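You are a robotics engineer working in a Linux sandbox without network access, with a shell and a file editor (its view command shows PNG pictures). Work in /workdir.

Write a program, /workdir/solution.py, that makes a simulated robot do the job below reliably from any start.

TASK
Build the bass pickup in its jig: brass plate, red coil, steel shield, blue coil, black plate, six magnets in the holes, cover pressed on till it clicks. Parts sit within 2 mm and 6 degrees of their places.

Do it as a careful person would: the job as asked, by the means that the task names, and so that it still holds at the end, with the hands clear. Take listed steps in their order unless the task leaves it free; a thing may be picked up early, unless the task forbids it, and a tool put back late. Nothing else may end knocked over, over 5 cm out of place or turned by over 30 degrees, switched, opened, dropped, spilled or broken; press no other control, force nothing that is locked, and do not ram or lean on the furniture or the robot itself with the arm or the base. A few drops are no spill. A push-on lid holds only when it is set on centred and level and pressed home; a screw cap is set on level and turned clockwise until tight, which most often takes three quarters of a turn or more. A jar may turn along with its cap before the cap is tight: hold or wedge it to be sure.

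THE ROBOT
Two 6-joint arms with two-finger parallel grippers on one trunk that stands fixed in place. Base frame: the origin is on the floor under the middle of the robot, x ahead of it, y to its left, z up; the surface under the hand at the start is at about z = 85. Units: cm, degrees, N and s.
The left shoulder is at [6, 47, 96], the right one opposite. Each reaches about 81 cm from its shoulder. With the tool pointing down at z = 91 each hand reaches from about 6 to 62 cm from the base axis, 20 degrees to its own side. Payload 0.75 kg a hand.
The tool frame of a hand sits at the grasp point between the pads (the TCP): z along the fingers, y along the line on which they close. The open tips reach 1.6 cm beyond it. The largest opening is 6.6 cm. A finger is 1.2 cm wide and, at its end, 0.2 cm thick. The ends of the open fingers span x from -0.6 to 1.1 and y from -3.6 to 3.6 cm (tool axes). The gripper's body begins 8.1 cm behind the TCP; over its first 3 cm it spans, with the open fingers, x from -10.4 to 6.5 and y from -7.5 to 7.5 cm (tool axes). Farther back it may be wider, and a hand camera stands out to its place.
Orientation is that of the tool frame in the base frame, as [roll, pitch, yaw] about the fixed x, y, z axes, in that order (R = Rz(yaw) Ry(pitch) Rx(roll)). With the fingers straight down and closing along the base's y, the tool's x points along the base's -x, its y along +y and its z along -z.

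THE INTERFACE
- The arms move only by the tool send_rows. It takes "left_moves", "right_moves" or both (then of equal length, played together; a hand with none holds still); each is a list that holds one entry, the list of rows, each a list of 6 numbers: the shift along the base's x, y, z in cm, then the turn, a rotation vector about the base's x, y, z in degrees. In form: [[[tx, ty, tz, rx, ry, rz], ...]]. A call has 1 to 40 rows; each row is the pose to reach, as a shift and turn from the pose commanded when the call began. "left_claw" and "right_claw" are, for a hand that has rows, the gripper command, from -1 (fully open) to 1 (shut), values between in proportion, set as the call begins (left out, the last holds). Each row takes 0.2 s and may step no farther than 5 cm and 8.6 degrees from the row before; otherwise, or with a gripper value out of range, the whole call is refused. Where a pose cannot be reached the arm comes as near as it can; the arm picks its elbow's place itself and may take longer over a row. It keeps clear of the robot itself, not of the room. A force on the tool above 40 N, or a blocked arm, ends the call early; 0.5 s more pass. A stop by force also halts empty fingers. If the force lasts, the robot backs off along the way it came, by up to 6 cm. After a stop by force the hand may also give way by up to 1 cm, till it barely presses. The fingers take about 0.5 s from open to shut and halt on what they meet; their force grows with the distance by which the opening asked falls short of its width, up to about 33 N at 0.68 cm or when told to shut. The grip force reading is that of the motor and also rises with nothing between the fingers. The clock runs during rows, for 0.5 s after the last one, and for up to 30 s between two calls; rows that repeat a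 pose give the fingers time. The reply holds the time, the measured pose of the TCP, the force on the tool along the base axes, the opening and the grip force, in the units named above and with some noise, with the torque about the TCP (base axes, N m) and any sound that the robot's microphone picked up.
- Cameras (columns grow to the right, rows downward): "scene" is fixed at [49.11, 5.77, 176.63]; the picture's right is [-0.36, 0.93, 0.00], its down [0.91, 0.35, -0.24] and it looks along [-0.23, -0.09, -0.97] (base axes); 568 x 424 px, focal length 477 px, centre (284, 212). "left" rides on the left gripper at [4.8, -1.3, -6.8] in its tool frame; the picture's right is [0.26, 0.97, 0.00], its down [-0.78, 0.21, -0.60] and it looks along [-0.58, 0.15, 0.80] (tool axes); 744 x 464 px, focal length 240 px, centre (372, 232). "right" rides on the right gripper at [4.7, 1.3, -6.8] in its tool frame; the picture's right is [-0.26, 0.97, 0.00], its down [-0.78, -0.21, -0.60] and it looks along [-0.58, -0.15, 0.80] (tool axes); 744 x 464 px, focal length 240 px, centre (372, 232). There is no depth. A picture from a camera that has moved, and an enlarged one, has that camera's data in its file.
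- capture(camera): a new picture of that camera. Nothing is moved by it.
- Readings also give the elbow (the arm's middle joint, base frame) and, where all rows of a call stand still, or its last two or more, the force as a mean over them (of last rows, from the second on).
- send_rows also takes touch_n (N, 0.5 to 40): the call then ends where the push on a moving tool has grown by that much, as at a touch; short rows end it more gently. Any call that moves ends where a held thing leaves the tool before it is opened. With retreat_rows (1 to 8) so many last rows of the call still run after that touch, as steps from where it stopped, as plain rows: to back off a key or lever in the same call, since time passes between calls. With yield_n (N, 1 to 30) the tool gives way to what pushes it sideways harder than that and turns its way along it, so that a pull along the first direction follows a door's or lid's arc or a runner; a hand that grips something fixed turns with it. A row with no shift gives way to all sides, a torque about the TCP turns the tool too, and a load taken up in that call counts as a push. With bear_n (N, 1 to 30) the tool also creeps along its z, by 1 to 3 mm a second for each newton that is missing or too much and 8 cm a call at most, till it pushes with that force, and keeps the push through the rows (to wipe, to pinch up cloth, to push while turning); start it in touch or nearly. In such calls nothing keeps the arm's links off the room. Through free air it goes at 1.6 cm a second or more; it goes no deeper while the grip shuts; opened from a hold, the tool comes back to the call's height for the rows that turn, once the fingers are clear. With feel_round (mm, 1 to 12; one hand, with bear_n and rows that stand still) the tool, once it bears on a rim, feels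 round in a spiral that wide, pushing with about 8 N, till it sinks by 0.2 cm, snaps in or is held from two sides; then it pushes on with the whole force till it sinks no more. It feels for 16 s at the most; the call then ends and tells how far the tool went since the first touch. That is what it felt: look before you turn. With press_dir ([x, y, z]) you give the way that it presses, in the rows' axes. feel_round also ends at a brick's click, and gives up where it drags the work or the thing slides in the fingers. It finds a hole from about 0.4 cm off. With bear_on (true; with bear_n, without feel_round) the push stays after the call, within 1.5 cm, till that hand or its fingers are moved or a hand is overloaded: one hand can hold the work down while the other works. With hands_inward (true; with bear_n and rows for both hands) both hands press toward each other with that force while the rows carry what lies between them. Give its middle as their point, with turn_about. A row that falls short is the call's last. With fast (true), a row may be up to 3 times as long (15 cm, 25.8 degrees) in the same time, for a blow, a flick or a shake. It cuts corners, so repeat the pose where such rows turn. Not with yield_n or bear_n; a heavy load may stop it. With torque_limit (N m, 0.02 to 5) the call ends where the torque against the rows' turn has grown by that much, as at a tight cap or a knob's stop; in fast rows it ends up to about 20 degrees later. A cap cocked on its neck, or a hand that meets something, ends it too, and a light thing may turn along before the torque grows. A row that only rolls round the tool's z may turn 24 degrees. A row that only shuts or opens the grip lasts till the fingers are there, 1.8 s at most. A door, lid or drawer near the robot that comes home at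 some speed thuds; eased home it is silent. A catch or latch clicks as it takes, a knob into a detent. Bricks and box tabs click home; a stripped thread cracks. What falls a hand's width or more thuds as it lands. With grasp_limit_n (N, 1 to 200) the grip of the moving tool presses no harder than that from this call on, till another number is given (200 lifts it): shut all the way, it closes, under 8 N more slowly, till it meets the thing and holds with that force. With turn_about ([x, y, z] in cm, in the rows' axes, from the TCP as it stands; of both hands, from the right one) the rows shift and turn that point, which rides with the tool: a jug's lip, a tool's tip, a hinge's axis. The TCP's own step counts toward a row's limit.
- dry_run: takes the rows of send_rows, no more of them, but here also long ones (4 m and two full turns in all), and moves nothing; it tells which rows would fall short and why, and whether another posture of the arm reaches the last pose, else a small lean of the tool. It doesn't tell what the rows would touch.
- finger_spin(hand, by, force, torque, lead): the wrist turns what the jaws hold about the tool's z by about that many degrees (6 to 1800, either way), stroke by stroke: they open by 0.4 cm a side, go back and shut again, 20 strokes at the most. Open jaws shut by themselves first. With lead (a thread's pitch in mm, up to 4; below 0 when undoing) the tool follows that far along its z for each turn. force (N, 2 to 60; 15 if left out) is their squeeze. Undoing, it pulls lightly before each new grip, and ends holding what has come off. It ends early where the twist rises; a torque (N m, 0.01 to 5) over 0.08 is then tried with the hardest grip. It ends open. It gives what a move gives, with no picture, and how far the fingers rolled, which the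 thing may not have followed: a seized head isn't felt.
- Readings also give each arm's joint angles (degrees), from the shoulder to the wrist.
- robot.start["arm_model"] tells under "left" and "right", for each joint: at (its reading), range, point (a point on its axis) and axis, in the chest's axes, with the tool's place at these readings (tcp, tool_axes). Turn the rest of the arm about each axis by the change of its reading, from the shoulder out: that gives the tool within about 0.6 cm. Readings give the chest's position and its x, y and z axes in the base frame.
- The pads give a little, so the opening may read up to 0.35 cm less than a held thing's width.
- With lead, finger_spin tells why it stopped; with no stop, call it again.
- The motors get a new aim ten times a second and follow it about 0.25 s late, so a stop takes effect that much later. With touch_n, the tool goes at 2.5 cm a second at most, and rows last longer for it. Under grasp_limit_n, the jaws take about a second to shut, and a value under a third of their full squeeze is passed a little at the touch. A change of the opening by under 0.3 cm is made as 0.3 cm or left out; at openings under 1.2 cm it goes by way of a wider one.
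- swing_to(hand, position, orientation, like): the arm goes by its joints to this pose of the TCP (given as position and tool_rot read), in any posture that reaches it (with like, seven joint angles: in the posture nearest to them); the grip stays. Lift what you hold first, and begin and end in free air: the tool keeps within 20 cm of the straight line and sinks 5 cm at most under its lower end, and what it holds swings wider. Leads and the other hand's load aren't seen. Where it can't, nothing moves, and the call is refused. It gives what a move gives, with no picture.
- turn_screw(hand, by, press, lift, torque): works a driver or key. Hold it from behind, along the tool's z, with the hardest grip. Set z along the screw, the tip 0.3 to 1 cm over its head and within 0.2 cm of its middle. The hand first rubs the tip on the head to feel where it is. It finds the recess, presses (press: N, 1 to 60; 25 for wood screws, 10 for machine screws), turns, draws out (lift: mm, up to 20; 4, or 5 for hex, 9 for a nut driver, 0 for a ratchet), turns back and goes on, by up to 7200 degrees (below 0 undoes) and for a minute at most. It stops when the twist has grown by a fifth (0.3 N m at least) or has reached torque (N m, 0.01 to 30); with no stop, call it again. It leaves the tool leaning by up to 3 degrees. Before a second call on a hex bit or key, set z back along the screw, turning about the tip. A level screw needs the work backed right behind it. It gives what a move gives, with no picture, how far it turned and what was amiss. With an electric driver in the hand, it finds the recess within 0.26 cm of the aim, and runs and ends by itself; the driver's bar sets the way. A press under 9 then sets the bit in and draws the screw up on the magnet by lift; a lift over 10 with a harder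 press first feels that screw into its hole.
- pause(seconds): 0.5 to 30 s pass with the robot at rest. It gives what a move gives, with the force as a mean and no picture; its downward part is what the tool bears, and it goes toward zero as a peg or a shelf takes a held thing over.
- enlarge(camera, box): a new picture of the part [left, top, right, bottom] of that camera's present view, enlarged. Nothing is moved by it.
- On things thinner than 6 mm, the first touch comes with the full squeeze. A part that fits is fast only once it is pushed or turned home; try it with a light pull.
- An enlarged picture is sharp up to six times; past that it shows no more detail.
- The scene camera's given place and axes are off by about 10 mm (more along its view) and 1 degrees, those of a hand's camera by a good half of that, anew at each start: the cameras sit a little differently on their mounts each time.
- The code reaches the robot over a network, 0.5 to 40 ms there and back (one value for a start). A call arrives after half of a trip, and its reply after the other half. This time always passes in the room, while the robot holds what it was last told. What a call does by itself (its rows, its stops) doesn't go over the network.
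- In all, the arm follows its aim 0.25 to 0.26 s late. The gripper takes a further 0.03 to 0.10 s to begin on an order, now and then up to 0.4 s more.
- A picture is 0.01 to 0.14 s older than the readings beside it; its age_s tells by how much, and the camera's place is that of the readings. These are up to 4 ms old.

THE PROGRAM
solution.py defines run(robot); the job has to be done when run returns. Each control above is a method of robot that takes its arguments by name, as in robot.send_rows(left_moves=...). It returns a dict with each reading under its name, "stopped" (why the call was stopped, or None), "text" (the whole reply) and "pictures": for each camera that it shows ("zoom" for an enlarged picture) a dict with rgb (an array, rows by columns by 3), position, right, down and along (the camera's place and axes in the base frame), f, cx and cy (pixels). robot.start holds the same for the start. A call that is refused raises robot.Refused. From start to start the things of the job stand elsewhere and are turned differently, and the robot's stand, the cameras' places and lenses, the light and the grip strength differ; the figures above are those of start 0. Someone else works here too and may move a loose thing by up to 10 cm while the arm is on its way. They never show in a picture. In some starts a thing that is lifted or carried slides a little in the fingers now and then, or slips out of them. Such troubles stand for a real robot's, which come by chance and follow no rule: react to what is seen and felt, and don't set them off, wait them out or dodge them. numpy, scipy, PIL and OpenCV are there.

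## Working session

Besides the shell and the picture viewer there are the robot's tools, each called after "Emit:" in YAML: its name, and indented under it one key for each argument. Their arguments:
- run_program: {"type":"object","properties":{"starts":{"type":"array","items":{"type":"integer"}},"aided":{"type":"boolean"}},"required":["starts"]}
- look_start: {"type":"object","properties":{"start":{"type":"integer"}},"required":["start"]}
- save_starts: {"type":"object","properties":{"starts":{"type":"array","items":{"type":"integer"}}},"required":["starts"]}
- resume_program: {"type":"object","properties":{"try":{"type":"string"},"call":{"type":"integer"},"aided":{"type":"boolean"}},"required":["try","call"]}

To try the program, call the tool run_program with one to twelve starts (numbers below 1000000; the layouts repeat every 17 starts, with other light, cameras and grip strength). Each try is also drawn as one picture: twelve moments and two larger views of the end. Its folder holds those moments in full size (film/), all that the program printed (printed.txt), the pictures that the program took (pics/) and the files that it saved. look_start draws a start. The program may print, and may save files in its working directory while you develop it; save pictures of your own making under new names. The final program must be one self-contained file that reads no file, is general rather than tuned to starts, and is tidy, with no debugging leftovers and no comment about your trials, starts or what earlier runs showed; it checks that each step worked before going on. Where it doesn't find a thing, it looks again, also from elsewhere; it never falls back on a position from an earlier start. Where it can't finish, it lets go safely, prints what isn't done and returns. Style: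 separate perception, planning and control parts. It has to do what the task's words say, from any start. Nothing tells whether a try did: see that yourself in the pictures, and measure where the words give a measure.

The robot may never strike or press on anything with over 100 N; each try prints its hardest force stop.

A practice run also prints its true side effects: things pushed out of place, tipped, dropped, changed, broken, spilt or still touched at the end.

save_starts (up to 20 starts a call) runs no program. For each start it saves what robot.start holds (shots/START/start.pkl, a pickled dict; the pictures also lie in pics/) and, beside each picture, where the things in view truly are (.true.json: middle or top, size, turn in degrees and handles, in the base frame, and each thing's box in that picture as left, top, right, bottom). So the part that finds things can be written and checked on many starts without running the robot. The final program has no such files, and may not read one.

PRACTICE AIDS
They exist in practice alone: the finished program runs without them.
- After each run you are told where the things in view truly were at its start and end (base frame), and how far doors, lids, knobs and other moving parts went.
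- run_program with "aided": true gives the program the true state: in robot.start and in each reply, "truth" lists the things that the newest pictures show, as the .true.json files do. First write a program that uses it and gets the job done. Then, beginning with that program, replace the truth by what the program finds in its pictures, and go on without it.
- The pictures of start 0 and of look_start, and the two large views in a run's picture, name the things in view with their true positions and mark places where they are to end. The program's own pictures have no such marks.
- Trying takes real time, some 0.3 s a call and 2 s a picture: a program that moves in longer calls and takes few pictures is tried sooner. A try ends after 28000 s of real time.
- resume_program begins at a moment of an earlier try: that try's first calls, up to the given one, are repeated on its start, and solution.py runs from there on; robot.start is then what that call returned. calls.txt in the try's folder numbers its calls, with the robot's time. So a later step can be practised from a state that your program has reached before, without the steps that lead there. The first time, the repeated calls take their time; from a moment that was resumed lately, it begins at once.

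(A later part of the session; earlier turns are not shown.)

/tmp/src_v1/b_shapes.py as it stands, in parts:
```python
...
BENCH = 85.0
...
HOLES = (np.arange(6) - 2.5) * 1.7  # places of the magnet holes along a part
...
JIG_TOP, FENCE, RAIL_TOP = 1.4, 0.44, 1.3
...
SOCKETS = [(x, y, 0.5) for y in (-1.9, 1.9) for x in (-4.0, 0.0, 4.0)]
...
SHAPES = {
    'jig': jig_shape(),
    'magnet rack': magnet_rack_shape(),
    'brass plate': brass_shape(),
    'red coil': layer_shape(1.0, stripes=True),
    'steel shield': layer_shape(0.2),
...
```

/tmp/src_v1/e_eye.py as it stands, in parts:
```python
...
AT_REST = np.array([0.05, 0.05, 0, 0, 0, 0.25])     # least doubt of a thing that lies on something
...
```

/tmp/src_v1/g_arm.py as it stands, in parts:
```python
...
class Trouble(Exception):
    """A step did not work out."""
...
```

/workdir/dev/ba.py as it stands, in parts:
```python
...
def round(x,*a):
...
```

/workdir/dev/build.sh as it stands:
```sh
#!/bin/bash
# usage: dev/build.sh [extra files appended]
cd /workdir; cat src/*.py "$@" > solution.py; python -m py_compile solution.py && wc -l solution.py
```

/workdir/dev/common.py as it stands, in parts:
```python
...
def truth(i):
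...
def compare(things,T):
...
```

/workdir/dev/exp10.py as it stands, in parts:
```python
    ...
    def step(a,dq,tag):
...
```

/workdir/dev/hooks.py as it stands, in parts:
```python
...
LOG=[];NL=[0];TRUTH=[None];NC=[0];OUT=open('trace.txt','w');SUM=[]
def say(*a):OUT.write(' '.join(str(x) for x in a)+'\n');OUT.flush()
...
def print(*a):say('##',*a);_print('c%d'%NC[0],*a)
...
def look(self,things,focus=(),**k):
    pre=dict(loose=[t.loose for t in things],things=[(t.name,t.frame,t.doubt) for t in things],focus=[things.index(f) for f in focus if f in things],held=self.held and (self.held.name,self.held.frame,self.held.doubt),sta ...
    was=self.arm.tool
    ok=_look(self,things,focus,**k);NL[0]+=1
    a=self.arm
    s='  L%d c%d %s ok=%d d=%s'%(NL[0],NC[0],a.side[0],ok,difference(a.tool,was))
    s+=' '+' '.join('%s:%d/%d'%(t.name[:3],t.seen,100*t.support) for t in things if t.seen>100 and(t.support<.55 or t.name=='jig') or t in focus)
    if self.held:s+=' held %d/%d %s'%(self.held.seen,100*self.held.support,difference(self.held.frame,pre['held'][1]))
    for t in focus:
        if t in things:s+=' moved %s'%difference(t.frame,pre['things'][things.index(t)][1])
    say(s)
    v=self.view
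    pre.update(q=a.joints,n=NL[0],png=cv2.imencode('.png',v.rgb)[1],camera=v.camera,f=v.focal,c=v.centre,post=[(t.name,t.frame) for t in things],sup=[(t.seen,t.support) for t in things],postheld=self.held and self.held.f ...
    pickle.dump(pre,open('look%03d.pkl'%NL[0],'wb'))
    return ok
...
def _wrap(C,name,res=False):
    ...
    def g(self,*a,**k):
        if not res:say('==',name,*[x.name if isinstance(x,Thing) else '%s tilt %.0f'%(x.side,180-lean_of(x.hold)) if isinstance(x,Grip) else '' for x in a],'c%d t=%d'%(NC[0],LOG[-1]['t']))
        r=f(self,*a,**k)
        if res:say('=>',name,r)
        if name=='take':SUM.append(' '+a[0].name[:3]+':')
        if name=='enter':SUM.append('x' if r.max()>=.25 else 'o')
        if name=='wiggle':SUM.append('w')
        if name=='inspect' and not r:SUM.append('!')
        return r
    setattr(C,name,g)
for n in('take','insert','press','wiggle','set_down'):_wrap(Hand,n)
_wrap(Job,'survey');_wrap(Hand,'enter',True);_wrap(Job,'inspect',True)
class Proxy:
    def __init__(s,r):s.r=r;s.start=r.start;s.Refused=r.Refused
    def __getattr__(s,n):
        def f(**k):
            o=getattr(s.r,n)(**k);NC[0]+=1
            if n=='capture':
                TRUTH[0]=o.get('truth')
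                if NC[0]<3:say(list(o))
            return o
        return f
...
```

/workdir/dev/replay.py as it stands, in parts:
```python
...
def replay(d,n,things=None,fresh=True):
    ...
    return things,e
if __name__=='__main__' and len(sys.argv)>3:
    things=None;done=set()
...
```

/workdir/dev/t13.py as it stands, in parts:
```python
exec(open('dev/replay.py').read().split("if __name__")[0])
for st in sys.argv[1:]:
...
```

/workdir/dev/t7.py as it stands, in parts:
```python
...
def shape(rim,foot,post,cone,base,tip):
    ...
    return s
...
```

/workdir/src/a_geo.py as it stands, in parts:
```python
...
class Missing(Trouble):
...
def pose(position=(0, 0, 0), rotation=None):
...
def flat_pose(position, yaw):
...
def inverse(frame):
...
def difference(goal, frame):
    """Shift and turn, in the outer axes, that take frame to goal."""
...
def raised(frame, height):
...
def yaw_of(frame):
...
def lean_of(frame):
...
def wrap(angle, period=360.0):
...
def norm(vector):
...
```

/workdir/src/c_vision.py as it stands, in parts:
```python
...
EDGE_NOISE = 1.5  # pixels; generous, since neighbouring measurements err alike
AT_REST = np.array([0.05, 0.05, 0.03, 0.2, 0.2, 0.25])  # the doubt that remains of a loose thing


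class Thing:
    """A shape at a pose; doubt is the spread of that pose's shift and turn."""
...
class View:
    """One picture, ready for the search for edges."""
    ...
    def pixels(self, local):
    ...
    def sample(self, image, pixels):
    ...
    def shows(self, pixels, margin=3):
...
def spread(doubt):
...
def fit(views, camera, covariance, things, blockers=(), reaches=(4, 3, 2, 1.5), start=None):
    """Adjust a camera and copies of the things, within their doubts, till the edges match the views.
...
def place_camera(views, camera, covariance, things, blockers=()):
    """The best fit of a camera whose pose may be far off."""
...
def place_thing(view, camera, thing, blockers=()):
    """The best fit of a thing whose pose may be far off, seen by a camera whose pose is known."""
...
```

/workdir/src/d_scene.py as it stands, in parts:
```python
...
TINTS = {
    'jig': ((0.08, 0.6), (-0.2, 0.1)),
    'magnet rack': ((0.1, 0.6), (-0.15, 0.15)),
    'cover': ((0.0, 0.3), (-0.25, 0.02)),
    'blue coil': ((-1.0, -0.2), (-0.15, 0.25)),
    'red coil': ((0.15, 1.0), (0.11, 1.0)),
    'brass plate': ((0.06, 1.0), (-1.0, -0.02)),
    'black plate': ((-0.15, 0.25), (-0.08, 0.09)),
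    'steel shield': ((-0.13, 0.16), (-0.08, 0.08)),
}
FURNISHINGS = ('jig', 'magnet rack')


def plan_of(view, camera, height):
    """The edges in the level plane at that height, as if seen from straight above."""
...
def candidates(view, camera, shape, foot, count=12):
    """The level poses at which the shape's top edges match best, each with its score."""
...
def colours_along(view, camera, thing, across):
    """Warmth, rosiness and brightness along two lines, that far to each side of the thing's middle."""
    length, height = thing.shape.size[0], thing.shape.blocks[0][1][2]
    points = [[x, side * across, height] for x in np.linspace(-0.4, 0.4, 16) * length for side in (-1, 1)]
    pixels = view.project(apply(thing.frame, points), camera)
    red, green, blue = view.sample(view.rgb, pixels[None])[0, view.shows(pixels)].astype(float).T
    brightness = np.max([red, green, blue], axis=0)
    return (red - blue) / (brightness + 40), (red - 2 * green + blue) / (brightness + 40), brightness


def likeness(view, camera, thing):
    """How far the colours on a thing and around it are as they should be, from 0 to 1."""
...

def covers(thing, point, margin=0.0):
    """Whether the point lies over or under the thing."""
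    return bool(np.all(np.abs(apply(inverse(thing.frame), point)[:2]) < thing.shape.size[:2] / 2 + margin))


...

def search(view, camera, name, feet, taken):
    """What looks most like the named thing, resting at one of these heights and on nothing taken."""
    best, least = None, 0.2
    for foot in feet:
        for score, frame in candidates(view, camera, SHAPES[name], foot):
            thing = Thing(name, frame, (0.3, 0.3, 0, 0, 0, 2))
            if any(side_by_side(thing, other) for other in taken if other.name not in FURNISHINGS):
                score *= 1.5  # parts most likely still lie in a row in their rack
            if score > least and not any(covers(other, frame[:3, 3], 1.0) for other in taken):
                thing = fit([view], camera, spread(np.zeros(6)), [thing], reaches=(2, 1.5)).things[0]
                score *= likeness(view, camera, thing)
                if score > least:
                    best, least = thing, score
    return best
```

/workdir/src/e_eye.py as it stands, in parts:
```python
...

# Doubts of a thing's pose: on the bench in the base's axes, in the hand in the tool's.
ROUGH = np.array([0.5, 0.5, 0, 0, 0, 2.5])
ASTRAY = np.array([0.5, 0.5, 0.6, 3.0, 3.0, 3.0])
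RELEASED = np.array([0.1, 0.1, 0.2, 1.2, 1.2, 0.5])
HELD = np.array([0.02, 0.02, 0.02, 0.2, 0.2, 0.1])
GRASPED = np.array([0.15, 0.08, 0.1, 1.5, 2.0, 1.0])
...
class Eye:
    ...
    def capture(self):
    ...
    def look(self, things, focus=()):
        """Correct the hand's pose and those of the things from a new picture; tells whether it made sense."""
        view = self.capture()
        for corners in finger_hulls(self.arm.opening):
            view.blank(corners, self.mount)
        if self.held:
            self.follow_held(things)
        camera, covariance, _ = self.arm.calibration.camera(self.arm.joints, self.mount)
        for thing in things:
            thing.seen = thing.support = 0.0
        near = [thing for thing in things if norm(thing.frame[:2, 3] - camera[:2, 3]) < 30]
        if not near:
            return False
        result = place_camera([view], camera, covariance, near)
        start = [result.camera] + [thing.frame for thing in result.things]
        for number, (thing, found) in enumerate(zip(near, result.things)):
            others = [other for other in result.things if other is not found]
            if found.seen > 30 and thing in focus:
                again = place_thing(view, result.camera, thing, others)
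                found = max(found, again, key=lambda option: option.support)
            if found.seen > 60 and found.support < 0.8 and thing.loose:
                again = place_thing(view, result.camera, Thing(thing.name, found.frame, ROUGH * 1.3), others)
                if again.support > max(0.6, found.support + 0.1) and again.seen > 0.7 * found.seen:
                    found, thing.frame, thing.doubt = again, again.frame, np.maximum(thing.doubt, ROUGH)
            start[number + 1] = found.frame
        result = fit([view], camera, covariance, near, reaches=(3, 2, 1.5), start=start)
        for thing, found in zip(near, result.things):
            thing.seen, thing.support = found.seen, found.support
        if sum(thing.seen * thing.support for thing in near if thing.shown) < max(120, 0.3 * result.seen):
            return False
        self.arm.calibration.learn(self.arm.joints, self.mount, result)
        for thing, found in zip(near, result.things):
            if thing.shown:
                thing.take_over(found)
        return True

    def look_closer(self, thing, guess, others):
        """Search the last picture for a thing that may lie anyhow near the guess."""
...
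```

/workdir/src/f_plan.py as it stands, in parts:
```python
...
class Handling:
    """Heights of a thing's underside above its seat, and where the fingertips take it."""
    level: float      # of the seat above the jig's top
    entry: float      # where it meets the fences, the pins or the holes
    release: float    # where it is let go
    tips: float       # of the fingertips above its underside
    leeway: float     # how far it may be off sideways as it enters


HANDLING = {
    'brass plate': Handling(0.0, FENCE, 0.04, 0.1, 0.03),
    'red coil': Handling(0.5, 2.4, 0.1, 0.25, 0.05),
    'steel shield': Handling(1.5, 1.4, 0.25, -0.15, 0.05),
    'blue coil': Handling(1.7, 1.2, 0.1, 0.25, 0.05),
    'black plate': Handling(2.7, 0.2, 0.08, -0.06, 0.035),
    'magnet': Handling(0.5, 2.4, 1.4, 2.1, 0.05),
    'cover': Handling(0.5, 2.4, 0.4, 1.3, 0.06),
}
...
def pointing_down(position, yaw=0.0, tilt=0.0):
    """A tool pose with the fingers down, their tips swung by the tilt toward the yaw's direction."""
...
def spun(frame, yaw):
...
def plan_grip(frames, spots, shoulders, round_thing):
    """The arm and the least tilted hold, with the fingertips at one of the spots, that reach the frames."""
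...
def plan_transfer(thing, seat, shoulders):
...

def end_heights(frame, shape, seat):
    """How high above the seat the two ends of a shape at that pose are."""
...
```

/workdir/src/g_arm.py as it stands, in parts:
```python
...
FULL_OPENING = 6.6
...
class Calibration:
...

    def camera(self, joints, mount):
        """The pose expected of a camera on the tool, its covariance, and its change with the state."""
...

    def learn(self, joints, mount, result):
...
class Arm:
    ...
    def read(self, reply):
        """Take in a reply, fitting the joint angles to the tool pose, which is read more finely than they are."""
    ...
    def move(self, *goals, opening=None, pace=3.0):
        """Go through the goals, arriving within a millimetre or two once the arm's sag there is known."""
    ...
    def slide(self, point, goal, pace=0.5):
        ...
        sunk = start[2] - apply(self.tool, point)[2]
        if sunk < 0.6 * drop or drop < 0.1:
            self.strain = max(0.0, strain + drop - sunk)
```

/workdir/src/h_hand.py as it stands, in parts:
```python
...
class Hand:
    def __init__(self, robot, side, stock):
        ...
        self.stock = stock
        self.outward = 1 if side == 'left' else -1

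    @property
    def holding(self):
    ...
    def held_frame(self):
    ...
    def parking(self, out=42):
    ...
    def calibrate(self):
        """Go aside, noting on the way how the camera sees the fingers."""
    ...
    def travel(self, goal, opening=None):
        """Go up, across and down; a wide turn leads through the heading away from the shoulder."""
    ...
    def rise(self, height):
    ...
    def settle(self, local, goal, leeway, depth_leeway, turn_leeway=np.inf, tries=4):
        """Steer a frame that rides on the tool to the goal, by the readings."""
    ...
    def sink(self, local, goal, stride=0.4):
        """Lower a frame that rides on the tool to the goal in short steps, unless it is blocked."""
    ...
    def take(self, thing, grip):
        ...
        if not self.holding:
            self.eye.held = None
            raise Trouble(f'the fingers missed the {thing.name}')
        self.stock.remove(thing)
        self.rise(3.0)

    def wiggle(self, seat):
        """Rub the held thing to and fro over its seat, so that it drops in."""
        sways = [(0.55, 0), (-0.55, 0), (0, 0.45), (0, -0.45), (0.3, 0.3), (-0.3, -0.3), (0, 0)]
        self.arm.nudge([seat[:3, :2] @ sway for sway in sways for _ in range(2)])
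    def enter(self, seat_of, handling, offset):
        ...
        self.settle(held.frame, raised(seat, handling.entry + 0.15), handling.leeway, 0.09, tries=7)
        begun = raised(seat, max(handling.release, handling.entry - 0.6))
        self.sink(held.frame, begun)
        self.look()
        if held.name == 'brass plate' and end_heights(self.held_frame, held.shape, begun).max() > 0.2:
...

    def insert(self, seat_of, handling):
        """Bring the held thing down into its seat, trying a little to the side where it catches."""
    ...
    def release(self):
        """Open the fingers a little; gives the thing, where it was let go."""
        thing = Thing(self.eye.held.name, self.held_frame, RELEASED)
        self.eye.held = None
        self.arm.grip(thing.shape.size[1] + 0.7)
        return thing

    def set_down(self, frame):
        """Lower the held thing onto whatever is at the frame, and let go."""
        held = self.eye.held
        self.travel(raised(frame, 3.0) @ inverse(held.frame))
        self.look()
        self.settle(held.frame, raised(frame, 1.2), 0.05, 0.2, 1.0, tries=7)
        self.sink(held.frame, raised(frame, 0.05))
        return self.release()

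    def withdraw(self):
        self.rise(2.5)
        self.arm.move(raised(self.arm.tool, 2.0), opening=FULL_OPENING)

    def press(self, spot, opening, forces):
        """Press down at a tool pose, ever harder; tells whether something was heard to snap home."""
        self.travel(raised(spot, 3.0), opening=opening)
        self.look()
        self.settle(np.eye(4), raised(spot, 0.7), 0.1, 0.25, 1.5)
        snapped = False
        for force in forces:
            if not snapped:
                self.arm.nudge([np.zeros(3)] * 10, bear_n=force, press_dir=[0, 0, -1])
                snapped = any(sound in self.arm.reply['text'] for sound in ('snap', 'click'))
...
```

```bash
cd /workdir && cat > src/e_stock.py <<'EOF'


# ======================================================================================
# Perception, part 4: what lies where.
# ======================================================================================

class Stock:
    def __init__(self):
        self.named = {}      # the jig, the magnet rack and the parts that are yet to be built in
        self.magnets = []    # those that may still stand in their rack
        self.built = []
        self.proven = set()  # the things that a hand's camera has borne out

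    @property
    def things(self):
        return list(self.named.values()) + self.magnets + self.built

    @property
    def unproven(self):
        done = [thing.name for thing in self.built]
        return [name for name in TINTS if self.named.get(name) not in self.proven and name not in done]

    def add(self, thing):
        thing.loose = True
        if thing.name == 'magnet':
            self.magnets.append(thing)
        else:
            self.named[thing.name] = thing
        if thing.name == 'magnet rack':
            self.magnets = []
            for socket in SOCKETS:
                self.add(Thing('magnet', thing.frame @ pose(socket), ROUGH))

    def remove(self, thing):
        self.named = {name: other for name, other in self.named.items() if other is not thing}
        self.magnets = [other for other in self.magnets if other is not thing and thing.name != 'magnet rack']

    def build_in(self, thing):
        self.remove(thing)
        self.built.append(thing)
        thing.loose, thing.doubt = False, AT_REST * [1, 1, 0, 0, 0, 1]
        jig = self.named['jig']
        jig.loose, jig.doubt = False, np.zeros(6)

    def stir(self):
        """Allow for a rack, and all on it, being dragged a little as something is taken from it."""
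        for thing in self.things:
            if thing.loose and thing.name != 'jig':
                thing.doubt = np.maximum(thing.doubt, ROUGH / 3)

    def guess_missing(self, view, camera):
        """Search a distant view for the things of which nothing is known."""
        for name in self.unproven:
            if name not in self.named:
                thing = search(view, camera, name, [BENCH] if name in FURNISHINGS else RESTS, self.named.values())
                if thing:
                    self.add(Thing(name, thing.frame, ROUGH))

    def gauge(self, view):
        """Correct the things' places, and give the camera's, by how large the things look in a distant view."""
        adrift = [Thing(name, thing.frame, (3, 3, 0, 0, 0, 3)) for name, thing in self.named.items()]
        result = fit([view], view.camera, spread([0.1, 0.1, 3, 0.1, 0.1, 0.1]), adrift, reaches=(2, 2, 1.5, 1.5, 1.5))
        for thing in result.things:
            self.add(Thing(thing.name, thing.frame, ROUGH))
        return result.camera

    def review(self, view, camera):
        """Note which things the latest look bore out."""
        self.proven |= {thing for thing in self.named.values() if convincing(view, camera, thing)}

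    def prove_missing(self, view, camera):
        """Search a close view for the things that are not borne out yet."""
        for name in self.unproven:
            known = [thing for thing in self.named.values() if thing in self.proven]
            thing = search(view, camera, name, [BENCH] if name in FURNISHINGS else RESTS, known)
            if thing:
                level = place_thing(view, camera, Thing(name, thing.frame, ROUGH), known)
                leaning = place_thing(view, camera, Thing(name, thing.frame, ASTRAY), known)
                thing = leaning if leaning.support > level.support + 0.1 and name not in FURNISHINGS else level
                if convincing(view, camera, thing):
                    self.add(Thing(name, thing.frame, ROUGH if thing is level else ASTRAY))
                    self.proven.add(self.named[name])

    def conclude(self, sights):
        """Drop what was not borne out, and name the darker of the two grey plates black."""
        for name in set(self.unproven) & set(self.named):
            self.remove(self.named[name])
        if all(name in self.named for name in GREYS):
            plates = sorted((self.named[name] for name in GREYS), key=lambda plate: brightness(sights, plate))
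            for name, plate in zip(GREYS, plates):
                plate.name, plate.shape = name, SHAPES[name]
                self.add(plate)
EOF
python - <<'EOF'
def sub(fn,a,b,n=1):
    s=open(fn).read();assert s.count(a)>=1,(fn,a);open(fn,'w').write(s.replace(a,b) if n==0 else s.replace(a,b,n))
sub('src/d_scene.py',"""    'black plate': ((-0.15, 0.25), (-0.08, 0.09)),
    'steel shield': ((-0.13, 0.16), (-0.08, 0.08)),
}
FURNISHINGS = ('jig', 'magnet rack')
""","""    'black plate': ((-0.15, 0.25), (-0.08, 0.09)),
    'steel shield': ((-0.15, 0.25), (-0.08, 0.09)),
}
FURNISHINGS = ('jig', 'magnet rack')
GREYS = ('black plate', 'steel shield')  # alike but for their brightness
RESTS = (BENCH + RAIL_TOP, BENCH)        # the heights at which a part may lie
""")
sub('src/d_scene.py',"""def covers(""","""def convincing(view, camera, thing):
    \"\"\"Whether the edges and the colours in a close view bear out a thing that was fitted to it.\"\"\"
    return thing.seen > 100 and thing.support > 0.6 and likeness(view, camera, thing) > 0.3


def brightness(sights, thing):
    \"\"\"How bright a thing's top is beside the whole picture, over the views that show it.\"\"\"
    shares = [colours_along(view, camera, thing, 0.97)[2] / view.rgb.mean() for view, camera in sights]
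    return np.median(np.concatenate(shares))


def covers(""")
sub('src/d_scene.py',"""    red, green, blue = view.sample(view.rgb, pixels[None])[0, view.shows(pixels)].astype(float).T
    brightness = np.max([red, green, blue], axis=0)
    return (red - blue) / (brightness + 40), (red - 2 * green + blue) / (brightness + 40), brightness
""","""    red, green, blue = view.sample(view.rgb, pixels[None])[0, view.shows(pixels)].astype(float).T
    light = np.max([red, green, blue], axis=0)
    return (red - blue) / (light + 40), (red - 2 * green + blue) / (light + 40), light
""")
sub('src/e_eye.py',"""        result = place_camera([view], camera, covariance, near)
        start =""","""        result = place_camera([view], camera, covariance, near)
        if result.support < 0.7:
            calibration.unsettle()
            covariance = calibration.camera(self.arm.joints, self.mount)[1]
            wider = place_camera([view], camera, covariance, near)
            result = wider if wider.support > result.support + 0.05 else result
        start =""")
sub('src/e_eye.py',"        view = self.capture()\n        for corners in finger_hulls","        view, calibration = self.capture(), self.arm.calibration\n        for corners in finger_hulls")
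sub('src/e_eye.py',"camera, covariance, _ = self.arm.calibration.camera(","camera, covariance, _ = calibration.camera(")
sub('src/e_eye.py',"        self.arm.calibration.learn(","        calibration.learn(")
sub('src/e_eye.py',"< max(120, 0.3 * result.seen)","< max(80, 0.3 * result.seen)")
sub('src/g_arm.py',"""    def camera(self, joints, mount):""","""    def unsettle(self):
        self.covariance[9:, 9:] += spread(2 * self.NEARBY)

    def camera(self, joints, mount):""")
sub('src/g_arm.py',"        if sunk < 0.6 * drop or drop < 0.1:","        if drop > -0.5 and (sunk < 0.6 * drop or drop < 0.1):")
sub('src/f_plan.py',"""def end_heights(""","""def plan_vantages(things):
    \"\"\"Hands and poses from which to look over the bench; the first four show the middle of it.\"\"\"
    x, y = np.median([thing.frame[:2, 3] for thing in things], axis=0) if things else (48.0, 0.0)
    places = [('left', -13, 4, 17), ('left', -9, 4, 12), ('right', -13, -6, 17), ('right', -9, -6, 12),
              ('right', -7, -20, 16), ('right', -20, -16, 18), ('right', -4, -8, 16),
              ('left', -7, 16, 16), ('left', -20, 10, 18), ('left', -4, 4, 16)]
    return [(side, pointing_down([x + ahead, y + aside, BENCH + height], 0, 10))
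            for side, ahead, aside, height in places]


def end_heights(""")
EOF
cat > src/i_job.py <<'EOF'


# ======================================================================================
# The job.
# ======================================================================================

LAYERS = ('brass plate', 'red coil', 'steel shield', 'blue coil', 'black plate')
ATTEMPTS = 8


class Job:
    def __init__(self, robot):
        self.robot = robot
        self.stock = Stock()
        self.hands = {side: Hand(robot, side, self.stock) for side in ('left', 'right')}
        self.hand = None      # the one that is over the bench
        self.overhead = None  # the scene camera's corrected pose
        self.to_do = [*LAYERS, *['magnet'] * len(HOLES), 'cover', 'pressing the cover home']

    @property
    def shoulders(self):
        return {side: hand.arm.shoulder for side, hand in self.hands.items()}

    def use(self, side):
        """Leave the room over the bench to this hand, or to none."""
        if self.hand not in (None, self.hands.get(side)):
            self.hand.travel(self.hand.parking(), opening=FULL_OPENING)
        self.hand = self.hands.get(side)
        return self.hand

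    def survey(self):
        """Find what is missing with the scene camera, then check it all and search on with the hands' cameras."""
        stock, sights, searched = self.stock, [], 0
        self.use(None)
        scene = View(self.robot.capture(camera='scene')['pictures']['scene'])
        stock.proven = {thing for thing in stock.things if not thing.loose}
        stock.guess_missing(scene, self.overhead if stock.built else scene.camera)
        if not stock.built:
            self.overhead = stock.gauge(scene)
        for count, (side, vantage) in enumerate(plan_vantages(stock.named.values()), 1):
            hand = self.use(side)
            hand.travel(vantage)
            if hand.look():
                sights.append((hand.eye.view, hand.eye.camera))
                stock.review(*sights[-1])
            if count >= 4:
                for sight in sights[searched:]:
                    stock.prove_missing(*sight)
                searched = len(sights)
                if not stock.unproven:
                    break
        stock.conclude(sights)

    def seat(self, name, along=0.0):
        """Where a part belongs, lined up with the last layer that was built in."""
        jig = self.stock.named['jig']
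        top = ([jig] + self.stock.built[:len(LAYERS)])[-1]
        yaw = yaw_of(jig.frame) + wrap(yaw_of(top.frame) - yaw_of(jig.frame), 180)
        return flat_pose([*top.frame[:2, 3], BENCH + JIG_TOP + HANDLING[name].level], yaw) @ pose([along, 0, 0])

    def locate(self, name):
        """The loose part of that name; the steel shield is known only beside the black plate."""
        stock = self.stock
        needed = {'magnet': ['magnet rack'], 'steel shield': GREYS}.get(name, [name])
        if not set(stock.named) >= {'jig', *needed} or name == 'magnet' and not stock.magnets:
            self.survey()
        for other in ('jig', *needed):
            if other not in stock.named:
                raise Trouble(f'the {other} is not to be found')
        if name != 'magnet':
            return stock.named[name]
        if not stock.magnets:
            raise Trouble('no magnet is left in the rack')
        return max(stock.magnets, key=lambda magnet: magnet.frame[1, 3])

    def inspect(self, thing, seat):
        """Look at a thing that should now lie in its seat; tells whether it does."""
        eye, handling = self.hand.eye, HANDLING[thing.name]
        thing.frame, thing.doubt = seat, RELEASED
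        self.hand.look(thing)
        if thing.support < 0.7:
            eye.look_closer(thing, raised(seat, handling.entry / 2), self.stock.things)
        heights = end_heights(thing.frame, thing.shape, seat)
        if heights.mean() < -0.25 or thing.name != 'magnet' and likeness(eye.view, eye.camera, thing) < 0.3:
            thing.support = 0.0  # these were the edges of what lies below
        return thing.shown and norm(difference(thing.frame, seat)[:2]) < 0.2 and heights.max() < handling.proud

    def press(self, thing, forces):
        magnet = thing.name == 'magnet'
        grip = plan_grip([thing.frame], [(0, 0, thing.shape.blocks[0][1][2])], self.shoulders, magnet)
        opening = 0.0 if magnet else thing.shape.size[1] - 1.1
        return self.use(grip.side).press(spun(thing.frame, grip.take_yaw) @ grip.hold, opening, forces)

    def transfer(self, thing, along):
        grip = plan_transfer(thing, self.seat(thing.name, along), self.shoulders)
        hand = self.use(grip.side)

        def seat_of():
            return spun(self.seat(thing.name, along), grip.seat_yaw)

        hand.take(thing, grip)
        try:
            hand.insert(seat_of, HANDLING[thing.name])
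        except Trouble:
            if hand.holding or not covers(self.stock.named['jig'], hand.held_frame[:3, 3]):
                raise
        thing = hand.release()
        seated = self.inspect(thing, seat_of())
        hand.withdraw()
        if not seated and thing.shown and thing.name != 'brass plate':
            self.press(thing, [6])
            seated = self.inspect(thing, seat_of())
        if not thing.shown:
            raise Missing(thing)
        if not seated:
            raise Trouble(f'the {thing.name} did not settle in its place')
        thing.frame = flat_pose([*thing.frame[:2, 3], seat_of()[2, 3]], yaw_of(thing.frame))
        self.stock.build_in(thing)

    def install(self, name, along):
        self.transfer(self.locate(name), along)

    def close_cover(self):
        cover = self.stock.built[-1]
        if not self.press(cover, [16, 24, 30]):
            raise Trouble('the cover did not click')

    def persist(self, step, *arguments):
        """Carry out the next step, making a fresh start whenever it goes wrong."""
        for _ in range(ATTEMPTS):
            try:
                if self.hand:
                    self.hand.clear()
                step(*arguments)
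                self.to_do.pop(0)
                return
            except Trouble as trouble:
                print(f'Trying again, as {trouble}.')
                if isinstance(trouble, Missing):
                    self.stock.lose(trouble.thing)
        raise Trouble(f'{ATTEMPTS} attempts at one step failed')

    def build(self):
        for hand in self.hands.values():
            hand.calibrate()
        for name in LAYERS:
            self.persist(self.install, name, 0.0)
        for along in sorted(HOLES, key=lambda along: -self.seat('magnet', along)[1, 3]):
            self.persist(self.install, 'magnet', along)
        self.persist(self.install, 'cover', 0.0)
        self.persist(self.close_cover)

    def stand_back(self):
        for _ in range(3):
            try:
                if self.hand:
                    self.hand.clear()
                self.use(None)
            except Trouble as trouble:
                print(f'The hand is not clear yet, as {trouble}.')


def run(robot):
    job = Job(robot)
    try:
        job.build()
        print('The pickup is built.')
    except Trouble as trouble:
        print(f"Giving up, as {trouble}. Not done: {', '.join(job.to_do)}.")
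    job.stand_back()
EOF
python - <<'EOF'
def sub(fn,a,b,n=1):
    s=open(fn).read();assert s.count(a)>=1,(fn,a);open(fn,'w').write(s.replace(a,b) if n==0 else s.replace(a,b,n))
sub('src/e_stock.py',"""    def build_in(""","""    def lose(self, thing):
        \"\"\"Forget a thing that was not where it should be, and a magnet's rack if that was not there either.\"\"\"
        self.remove(thing)
        rack = self.named.get('magnet rack')
        if thing.name == 'magnet' and rack and rack.seen > 100 and not rack.shown:
            self.remove(rack)

    def build_in(""")
sub('src/f_plan.py',"    leeway: float     # how far it may be off sideways as it enters\n","    leeway: float     # how far it may be off sideways as it enters\n    proud: float = 0.24  # where it counts as seated\n")
sub('src/f_plan.py',"Handling(0.5, 2.4, 0.4, 1.3, 0.06)","Handling(0.5, 2.4, 0.4, 1.3, 0.06, proud=0.6)")
sub('src/h_hand.py',"        self.outward = 1 if side == 'left' else -1\n","        self.outward = 1 if side == 'left' else -1\n        self.origin = None  # where the held thing was taken from\n")
sub('src/h_hand.py',"""            self.eye.held = None
            raise Trouble(f'the fingers missed the {thing.name}')
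        self.stock.remove(thing)
        self.rise(3.0)
""","""            self.eye.held = None
            arm.grip(thing.shape.size[1] + 1.6)
            raise Trouble(f'the fingers missed the {thing.name}')
        self.origin = thing.frame
        self.stock.remove(thing)
        self.stock.stir()
        self.rise(3.0)
""")
sub('src/h_hand.py',"""        \"\"\"Open the fingers a little; gives the thing, where it was let go.\"\"\"
        thing = Thing(self.eye.held.name, self.held_frame, RELEASED)
        self.eye.held = None
        self.arm.grip(thing.shape.size[1] + 0.7)
        return thing

    def set_down(self, frame):
        \"\"\"Lower the held thing onto whatever is at the frame, and let go.\"\"\"
        held = self.eye.held
        self.travel(raised(frame, 3.0) @ inverse(held.frame))
        self.look()
        self.settle(held.frame, raised(frame, 1.2), 0.05, 0.2, 1.0, tries=7)
        self.sink(held.frame, raised(frame, 0.05))
        return self.release()

    def withdraw(self):
        self.rise(2.5)
        self.arm.move(raised(self.arm.tool, 2.0), opening=FULL_OPENING)
""","""        \"\"\"Open the fingers a little; gives the thing, where it was let go.\"\"\"
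        thing = Thing(self.eye.held.name, self.held_frame, RELEASED)
        self.eye.held = None
        self.stock.add(thing)
        self.arm.grip(thing.shape.size[1] + 0.7)
        return thing

    def put_back(self):
        \"\"\"Set the held thing down where it was taken from.\"\"\"
        held = self.eye.held
        self.travel(raised(self.origin, 3.0) @ inverse(held.frame))
        self.look()
        self.settle(held.frame, raised(self.origin, 1.2), 0.05, 0.2, 1.0, tries=7)
        self.sink(held.frame, raised(self.origin, 0.05))
        self.release()

    def withdraw(self):
        self.rise(2.5)
        self.arm.move(raised(self.arm.tool, 2.0), opening=FULL_OPENING)

    def clear(self):
        \"\"\"Get the hand empty and up from the work.\"\"\"
        if self.holding:
            self.put_back()
        self.eye.held = None
        if self.arm.opening < FULL_OPENING - 0.5:
            self.withdraw()
""")
sub('src/h_hand.py',"""        begun = raised(seat, max(handling.release, handling.entry - 0.6))
        self.sink(held.frame, begun)
""","""        begun = raised(seat, max(handling.release, handling.entry - 0.6))
        self.sink(held.frame, begun, stride=0.3)
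""")
sub('dev/hooks.py',"'set_down'","'put_back'")
sub('dev/hooks.py',"say('==',name,*[x.name if isinstance(x,Thing) else '%s tilt %.0f'%(x.side,180-lean_of(x.hold)) if isinstance(x,Grip) else '' for x in a],'c%d t=%d'%(NC[0],LOG[-1]['t']))","say('==',name,*[x.name if isinstance(x,Thing) else '%s tilt %.0f'%(x.side,180-lean_of(x.hold)) if isinstance(x,Grip) else '' for x in a],'c%d t=%d'%(NC[0],LOG[-1]['t']))")
sub('dev/hooks.py',"if t.seen>100 and(t.support<.55 or t.name=='jig') or t in focus","if t.seen>100 and(t.support<.6 or t.name=='jig' or t.name=='black plate' and not t.loose) or t in focus")
sub('dev/hooks.py',"class Proxy:","""_con=Stock.conclude
def con(self,sights):
    say('  unproven',self.unproven,'views',len(sights));_con(self,sights)
    say('  stock',' '.join('%s%s'%(t.name[:3],t.frame[:3,3].round(1)) for t in self.named.values()),[round(brightness(sights,self.named[n]),2) for n in GREYS if n in self.named])
Stock.conclude=con
class Proxy:""")
EOF
dev/build.sh dev/hooks.py
cat > dev/t15.py <<'EOF'
# offline survey with saved looks, optionally with things removed from the stock
exec(open('dev/replay.py').read().split("if __name__")[0])
for d in sys.argv[1:]:
    things=None;done=set();sights=[];T=truth(int(d.split('start')[1])%17)
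    import io,contextlib
    for n in range(1,5):
        with contextlib.redirect_stdout(io.StringIO()):things,e=replay(d,n)
        sights.append((e.view,e.camera))
    S=Stock();t0=time.time();log=[]
    for s in sights:S.prove_missing(*s);log.append(len(S.unproven))
    S.conclude(sights)
    print(d[-7:],log,S.unproven,'%.0fs'%(time.time()-t0),compare(list(S.named.values()),T),[(S.named[n].frame[1,3].round(0),round(brightness(sights,S.named[n]),2)) for n in GREYS if n in S.named],[t.name for t in S.named.values() if t.doubt[2]>0])
EOF
python dev/t15.py runs/017_start* runs/016_start5
```

```text
1659 solution.py
start14 [3, 2, 1, 1] ['brass plate'] 15s scale 1.011 yaw -0.7 shift (-1.5 -1.4) res cov(0.05 -0.03) blu(-0.08 0.05) bla(-0.19 0.19) red(0.45 -0.46) ste(-0.22 0.24) [(np.float64(-3.0), np.float64(0.35)), (np.float64(-15.0), np.float64(1.93))] ['red coil']
start18 [5, 4, 1, 1] ['cover'] 21s scale 1.002 yaw 1.3 shift (1.3 -1.2) res blu(-0.01 0.02) bra(0.03 -0.01) bla(-0.02 -0.00) mag(0.01 0.01) red(-0.02 -0.02) ste(0.02 0.01) [(np.float64(-6.0), np.float64(0.6)), (np.float64(-19.0), np.float64(1.72))] []
start27 [2, 2, 0, 0] [] 15s scale 1.021 yaw 0.7 shift (1.2 1.0) res cov(0.10 -0.19) blu(-0.02 -0.04) bra(-0.01 0.11) bla(-0.12 0.23) red(-0.19 0.37) ste(0.23 -0.47) [(np.float64(-7.0), np.float64(0.37)), (np.float64(-20.0), np.float64(1.9))] ['steel shield']
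_start8 [2, 2, 1, 1] ['brass plate'] 17s scale 1.018 yaw 1.6 shift (0.6 0.1) res cov(-0.02 -0.04) blu(-0.04 0.08) red(0.47 -0.69) bla(-0.12 0.29) ste(-0.30 0.36) [(np.float64(1.0), np.float64(0.41)), (np.float64(-12.0), np.float64(1.77))] ['red coil']
_start5 [2, 1, 1, 1] ['red coil'] 13s scale 1.021 yaw -1.4 shift (0.1 0.8) res cov(0.81 0.37) blu(-0.66 -0.30) bra(-0.38 -0.18) bla(-0.16 -0.06) ste(0.39 0.17) [(np.float64(-4.0), np.float64(0.6)), (np.float64(-17.0), np.float64(1.64))] []
```

```bash
cd /workdir && sed -i "s/'cover': ((0.0, 0.3), (-0.25, 0.02))/'cover': ((-0.03, 0.3), (-0.25, 0.03))/" src/d_scene.py && cat > dev/t16.py <<'EOF'
exec(open('dev/replay.py').read().split("if __name__")[0])
import io,contextlib
for d,name in (('runs/017_start14','brass plate'),('runs/017_start8','brass plate'),('runs/017_start18','cover'),('runs/016_start5','red coil')):
    for n in range(1,5):
        with contextlib.redirect_stdout(io.StringIO()):things,e=replay(d,n)
        t=[t for t in things if t.name==name][0];known=[u for u in things if u is not t and u.name!='magnet']
        s='%s %s %d/%d like %.2f |'%(d[-7:],name[:3],t.seen,100*t.support,likeness(e.view,e.camera,t))
        for foot in RESTS:
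            C=candidates(e.view,e.camera,SHAPES[name],foot);k=np.argmin([norm(f[:2,3]-t.frame[:2,3]) for sc,f in C])
            s+=' rank %d score %.2f (best %.2f) off %.1f |'%(k,C[k][0],C[0][0],norm(C[k][1][:2,3]-t.frame[:2,3]))
        f=search(e.view,e.camera,name,RESTS,known)
        if f:
            g=place_thing(e.view,e.camera,Thing(name,f.frame,ROUGH),known);s+=' found off %s %d/%d'%(difference(g.frame,t.frame)[:3],g.seen,100*g.support)
        print(s)
EOF
python dev/t16.py
```

```text
start14 bra 285/84 like 1.00 | rank 1 score 0.75 (best 0.75) off 0.1 | rank 4 score 0.61 (best 0.79) off 1.7 | found off [ 0. -0.  0.] 279/73
start14 bra 371/78 like 1.00 | rank 3 score 0.69 (best 0.75) off 0.1 | rank 5 score 0.56 (best 0.75) off 3.0 | found off [ 0.01 -0.    0.  ] 357/74
start14 bra 96/77 like 1.00 | rank 5 score 0.62 (best 0.72) off 4.2 | rank 6 score 0.60 (best 0.72) off 3.8 |
start14 bra 10/92 like 0.00 | rank 3 score 0.61 (best 0.72) off 4.0 | rank 7 score 0.57 (best 0.74) off 4.5 | found off [12.48 -8.79 -1.3 ] 231/54
_start8 bra 126/69 like 1.00 | rank 4 score 0.63 (best 0.77) off 0.2 | rank 10 score 0.50 (best 0.82) off 1.3 | found off [-0.01 -0.    0.  ] 125/68
_start8 bra 316/76 like 1.00 | rank 3 score 0.64 (best 0.77) off 0.1 | rank 8 score 0.54 (best 0.82) off 3.0 | found off [-0.02 -0.12 -0.  ] 301/64
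_start8 bra 103/61 like 1.00 | rank 8 score 0.58 (best 0.77) off 0.1 | rank 4 score 0.66 (best 0.77) off 3.6 | found off [ 0.07 -0.11  0.  ] 171/63
_start8 bra 160/84 like 1.00 | rank 9 score 0.53 (best 0.77) off 3.5 | rank 3 score 0.68 (best 0.77) off 3.6 | found off [13.01 -4.14 -1.3 ] 220/36
start18 cov 196/78 like 1.00 | rank 0 score 0.36 (best 0.36) off 0.2 | rank 5 score 0.35 (best 0.49) off 1.8 | found off [-0.01  0.    0.  ] 195/80
start18 cov 115/84 like 0.00 | rank 9 score 0.23 (best 0.32) off 6.1 | rank 8 score 0.26 (best 0.41) off 4.6 | found off [-9.84 -5.89 -1.3 ] 766/28
start18 cov 0/0 like 1.00 | rank 3 score 0.36 (best 0.40) off 0.1 | rank 4 score 0.37 (best 0.42) off 2.1 | found off [ 0.83  2.01 -1.3 ] 390/39
start18 cov 92/90 like 0.00 | rank 9 score 0.25 (best 0.39) off 20.4 | rank 6 score 0.31 (best 0.39) off 20.0 |
_start5 red 175/87 like 0.00 | rank 1 score 0.33 (best 0.68) off 6.6 | rank 2 score 0.33 (best 0.55) off 6.1 |
_start5 red 590/93 like 1.00 | rank 6 score 0.28 (best 0.68) off 0.1 | rank 7 score 0.28 (best 0.55) off 1.4 | found off [ 0.   -0.01  0.  ] 590/94
_start5 red 557/89 like 1.00 | rank 0 score 0.68 (best 0.68) off 0.1 | rank 1 score 0.54 (best 0.60) off 1.3 | found off [-0.01  0.    0.  ] 557/89
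_start5 red 807/85 like 1.00 | rank 0 score 0.67 (best 0.67) off 0.1 | rank 1 score 0.54 (best 0.56) off 1.4 | found off [-0.   -0.01 -0.  ] 807/85
```

```bash
cd /workdir && python - <<'EOF'
def sub(fn,a,b,n=1):
    s=open(fn).read();assert s.count(a)>=1,(fn,a);open(fn,'w').write(s.replace(a,b) if n==0 else s.replace(a,b,n))
s=open('src/e_stock.py').read();i=s.index('    def prove_missing');j=s.index('    def conclude')
s=s[:i]+'''    def prove_missing(self, sights):
        """Search close views for the things that are not borne out yet."""
        for name in self.unproven:
            known = [thing for thing in self.named.values() if thing in self.proven]
            finds = [thing for thing in (search_closely(*sight, name, known) for sight in sights) if thing]
            if finds:
                thing = max(finds, key=lambda find: find.support * min(find.seen, 500) ** 0.3)
                self.add(thing)
                self.proven.add(thing)

'''+s[j:]
s=s.replace("search(view, camera, name, [BENCH] if name in FURNISHINGS else RESTS, self.named.values())","search(view, camera, name, self.named.values())")
open('src/e_stock.py','w').write(s)
sub('src/d_scene.py','''def search(view, camera, name, feet, taken):
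    """What looks most like the named thing, resting at one of these heights and on nothing taken."""
    best, least = None, 0.2
    for foot in feet:''','''def search(view, camera, name, taken):
    """What looks most like the named thing, lying level and on nothing taken."""
    best, least = None, 0.2
    for foot in [BENCH] if name in FURNISHINGS else RESTS:''')
sub('src/d_scene.py',"    return thing.seen > 100 and thing.support > 0.6 and likeness(view, camera, thing) > 0.3",
"    enough = 0.75 if thing.name in FURNISHINGS else 0.6  # their plain outlines are easily mistaken\n    return thing.seen > 100 and thing.support > enough and likeness(view, camera, thing) > 0.3")
open('src/d_scene.py','a').write('''

def search_closely(view, camera, name, known):
    """The named thing, lying level or leaning, if a close view leaves no doubt of it."""
    thing = search(view, camera, name, known)
    if thing is None:
        return None
    level, leaning = (place_thing(view, camera, Thing(name, thing.frame, doubt), known) for doubt in (ROUGH, ASTRAY))
    level.doubt, leaning.doubt = ROUGH, ASTRAY
    thing = leaning if leaning.support > level.support + 0.1 and name not in FURNISHINGS else level
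    return thing if convincing(view, camera, thing) else None
''')
sub('src/e_eye.py',"""# Doubts of a thing's pose: on the bench in the base's axes, in the hand in the tool's.
ROUGH = np.array([0.5, 0.5, 0, 0, 0, 2.5])
ASTRAY = np.array([0.5, 0.5, 0.6, 3.0, 3.0, 3.0])
RELEASED = np.array([0.1, 0.1, 0.2, 1.2, 1.2, 0.5])
HELD =""","""# Doubts of a held thing's pose, in the tool's axes.
HELD =""")
sub('src/c_vision.py',"AT_REST = np.array([0.05, 0.05, 0.03, 0.2, 0.2, 0.25])  # the doubt that remains of a loose thing\n","""# Doubts of the pose of a thing on the bench: the spread of its shift and turn, in the base's axes.
AT_REST = np.array([0.05, 0.05, 0.03, 0.2, 0.2, 0.25])
RELEASED = np.array([0.1, 0.1, 0.2, 1.2, 1.2, 0.5])
ROUGH = np.array([0.5, 0.5, 0, 0, 0, 2.5])
ASTRAY = np.array([0.5, 0.5, 0.6, 3.0, 3.0, 3.0])
""")
sub('src/i_job.py',"""                for sight in sights[searched:]:
                    stock.prove_missing(*sight)
""","""                stock.prove_missing(sights[searched:])
""")
sub('dev/t15.py',"    for s in sights:S.prove_missing(*s);log.append(len(S.unproven))","    S.prove_missing(sights)")
sub('dev/t15.py',"(S.named[n].frame[1,3].round(0),round(brightness(sights,S.named[n]),2))","'%.0f %.2f'%(S.named[n].frame[1,3],brightness(sights,S.named[n]))")
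sub('dev/t15.py',"[t.name for t in S.named.values() if t.doubt[2]>0])","[t.name for t in S.named.values() if t.doubt[2]>0],'jig',difference(S.named['jig'].frame,things[0].frame)[:3])")
EOF
python dev/t15.py runs/017_start* runs/016_start5; grep -h "^  L[1-4] " runs/017_start18/trace.txt | cut -c1-120
```

```text
start14 [] [] 46s scale 1.002 yaw -1.3 shift (-1.7 -1.2) res mag(-0.00 -0.01) cov(0.04 -0.02) blu(-0.03 -0.01) red(-0.03 0.02) bra(0.01 0.02) bla(-0.02 0.01) ste(0.04 -0.02) ['-3 0.35', '-15 1.93'] [] jig [-0.  0. -0.]
start18 [] [] 48s scale 1.003 yaw 1.1 shift (1.3 -1.2) res mag(0.04 -0.03) cov(0.10 0.01) blu(-0.09 0.01) red(-0.04 -0.02) bra(0.02 -0.01) bla(-0.03 -0.00) ste(0.01 0.03) ['-6 0.60', '-19 1.72'] [] jig [-0.01  0.    0.  ]
start27 [] [] 49s scale 1.016 yaw 0.3 shift (1.2 1.0) res mag(0.02 0.35) cov(0.02 -0.09) blu(-0.09 -0.05) red(-0.14 0.25) bra(-0.04 0.07) bla(-0.13 0.14) ste(0.35 -0.67) ['-7 0.37', '-20 1.91'] ['steel shield'] jig [0.   0.01 0.  ]
_start8 [] [] 44s scale 1.003 yaw 1.0 shift (0.4 0.2) res mag(0.00 0.07) cov(-0.03 0.01) blu(-0.01 0.01) red(-0.02 0.02) bra(0.00 -0.07) bla(0.02 0.03) ste(0.03 -0.07) ['0 0.41', '-12 1.77'] [] jig [0.01 0.01 0.  ]
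_start5 [] ['steel shield'] 37s scale 1.000 yaw 1.0 shift (-0.1 0.5) res mag(0.01 0.02) blu(-0.01 0.01) red(-0.00 -0.04) bra(0.00 0.01) bla(-0.00 -0.01) ['-4 0.60'] ['cover'] jig [ 0. -0.  0.]
  L1 c15 l ok=1 d=[ 0.8  -1.72  0.31 -2.38  1.07  2.55] jig:521/59 moved [ 0.03  0.01  0.   -0.   -0.    0.18]
  L2 c17 l ok=1 d=[ 0.01  0.06 -0.02 -0.01  0.12 -0.01] jig:534/90 moved [ 0.01 -0.01  0.    0.   -0.   -0.01]
  L3 c20 r ok=1 d=[ 0.97 -1.    0.07  2.18 -0.45  0.98] jig:489/87 moved [ 0.01 -0.01  0.    0.   -0.   -0.06]
  L4 c22 r ok=1 d=[-0.03  0.1   0.01 -0.01  0.07  0.02] jig:560/87 moved [ 0.    0.01 -0.    0.    0.    0.01]
```

```bash
cd /workdir && python - <<'EOF'
def sub(fn,a,b,n=1):
    s=open(fn).read();assert s.count(a)>=1,(fn,a);open(fn,'w').write(s.replace(a,b) if n==0 else s.replace(a,b,n))
sub('src/d_scene.py',"""    thing = leaning if leaning.support > level.support + 0.1 and name not in FURNISHINGS else level
    return thing if convincing(view, camera, thing) else None
""","""    if convincing(view, camera, level):
        return level
    possible = name not in FURNISHINGS and leaning.frame[2, 3] > BENCH - 0.2 and lean_of(leaning.frame) < 20
    return leaning if possible and leaning.support > 0.7 and convincing(view, camera, leaning) else None
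""")
EOF
python dev/t15.py runs/016_start5 runs/017_start27; dev/build.sh dev/hooks.py; python dev/show.py runs/017_start8 $(grep -B3 "=> inspect" runs/017_start8/trace.txt | grep "bla:" | grep -o "L[0-9]*" | tr -d L | head -1) $(grep -B3 "=> inspect" runs/017_start8/trace.txt | grep "bra:" | grep -o "L[0-9]*" | tr -d L | head -1) crop=150,0,550,260 s=2
```

```text
_start5 [] [] 40s scale 1.017 yaw -0.5 shift (0.2 0.7) res mag(0.39 -0.13) cov(0.97 0.45) blu(-0.62 -0.25) red(-0.09 0.01) bra(-0.43 -0.15) bla(-0.29 -0.06) ste(0.07 0.12) ['-4 0.61', '-17 1.64'] [] jig [ 0. -0.  0.]
start27 [] [] 41s scale 1.021 yaw -0.5 shift (1.0 0.9) res mag(0.46 0.32) cov(-0.11 -0.07) blu(-0.11 0.00) red(0.13 0.39) bra(0.04 0.15) bla(0.05 0.26) ste(-0.46 -1.06) ['-7 0.37', '-21 1.88'] [] jig [0.   0.01 0.  ]
1670 solution.py
```

View /workdir/dev/a.png

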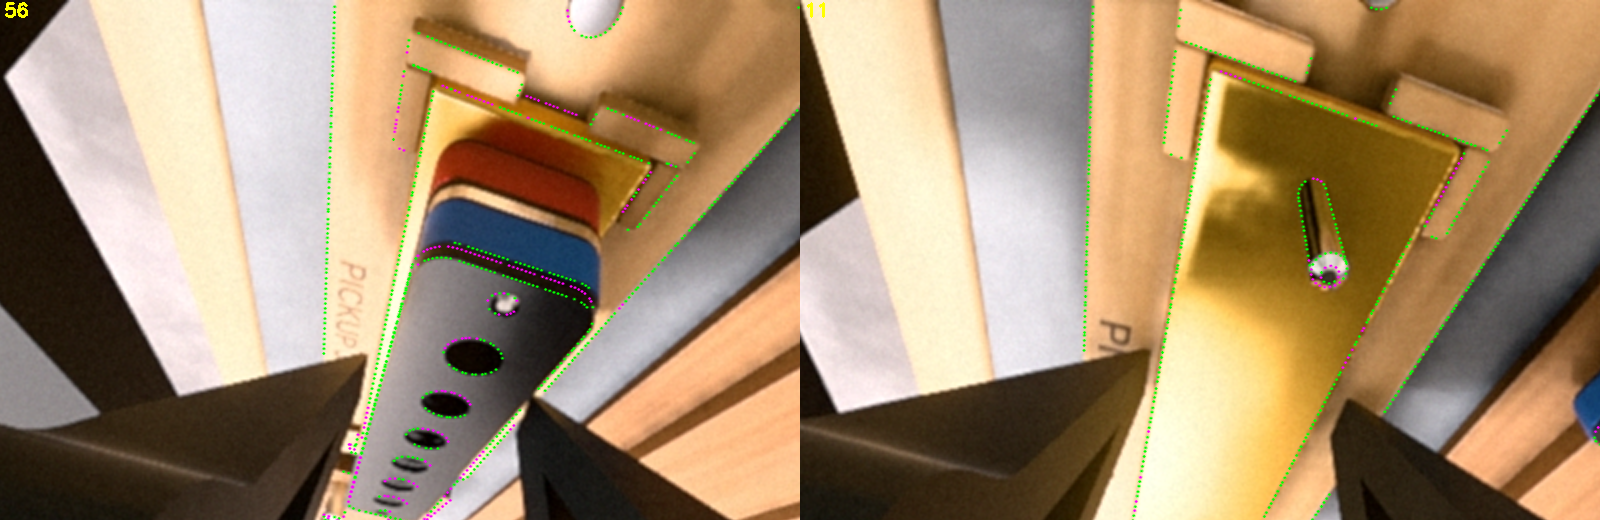

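```bash
cd /workdir && python - <<'EOF'
def sub(fn,a,b,n=1):
    s=open(fn).read();assert s.count(a)>=1,(fn,a);open(fn,'w').write(s.replace(a,b) if n==0 else s.replace(a,b,n))
sub('src/i_job.py',"""        seated = self.inspect(thing, seat_of())
        hand.withdraw()
        if not seated and thing.shown""","""        seated = self.inspect(thing, seat_of())
        hand.withdraw()
        seated = seated or self.inspect(thing, seat_of())
        if not seated and thing.shown""")
sub('src/i_job.py',"""        thing.frame = flat_pose([*thing.frame[:2, 3], seat_of()[2, 3]], yaw_of(thing.frame))
""","")
sub('src/i_job.py',"""        if heights.mean() < -0.25 or thing.name != 'magnet' and likeness(eye.view, eye.camera, thing) < 0.3:
            thing.support = 0.0  # these were the edges of what lies below
        return thing.shown and norm(difference(thing.frame, seat)[:2]) < 0.2 and heights.max() < handling.proud
""","""        if heights.mean() < -0.25 if thing.name == 'magnet' else likeness(eye.view, eye.camera, thing) < 0.3:
            thing.support = 0.0  # these were the edges of what lies below
        if not thing.shown or norm(difference(thing.frame, seat)[:2]) > 0.25 or heights.max() > handling.proud:
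            return False
        others = [other for other in self.stock.things if other is not thing]
        thing.frame = place_thing(eye.view, eye.camera, Thing(thing.name, seat, ROUGH / 6), others).frame
        return True
""")
sub('dev/hooks.py',"        if res:say('=>',name,r)","        if res:say('=>',name,r,difference(a[0].frame,a[1]) if name=='inspect' else '')")
EOF
dev/build.sh dev/hooks.py
```

```text
1674 solution.py
```

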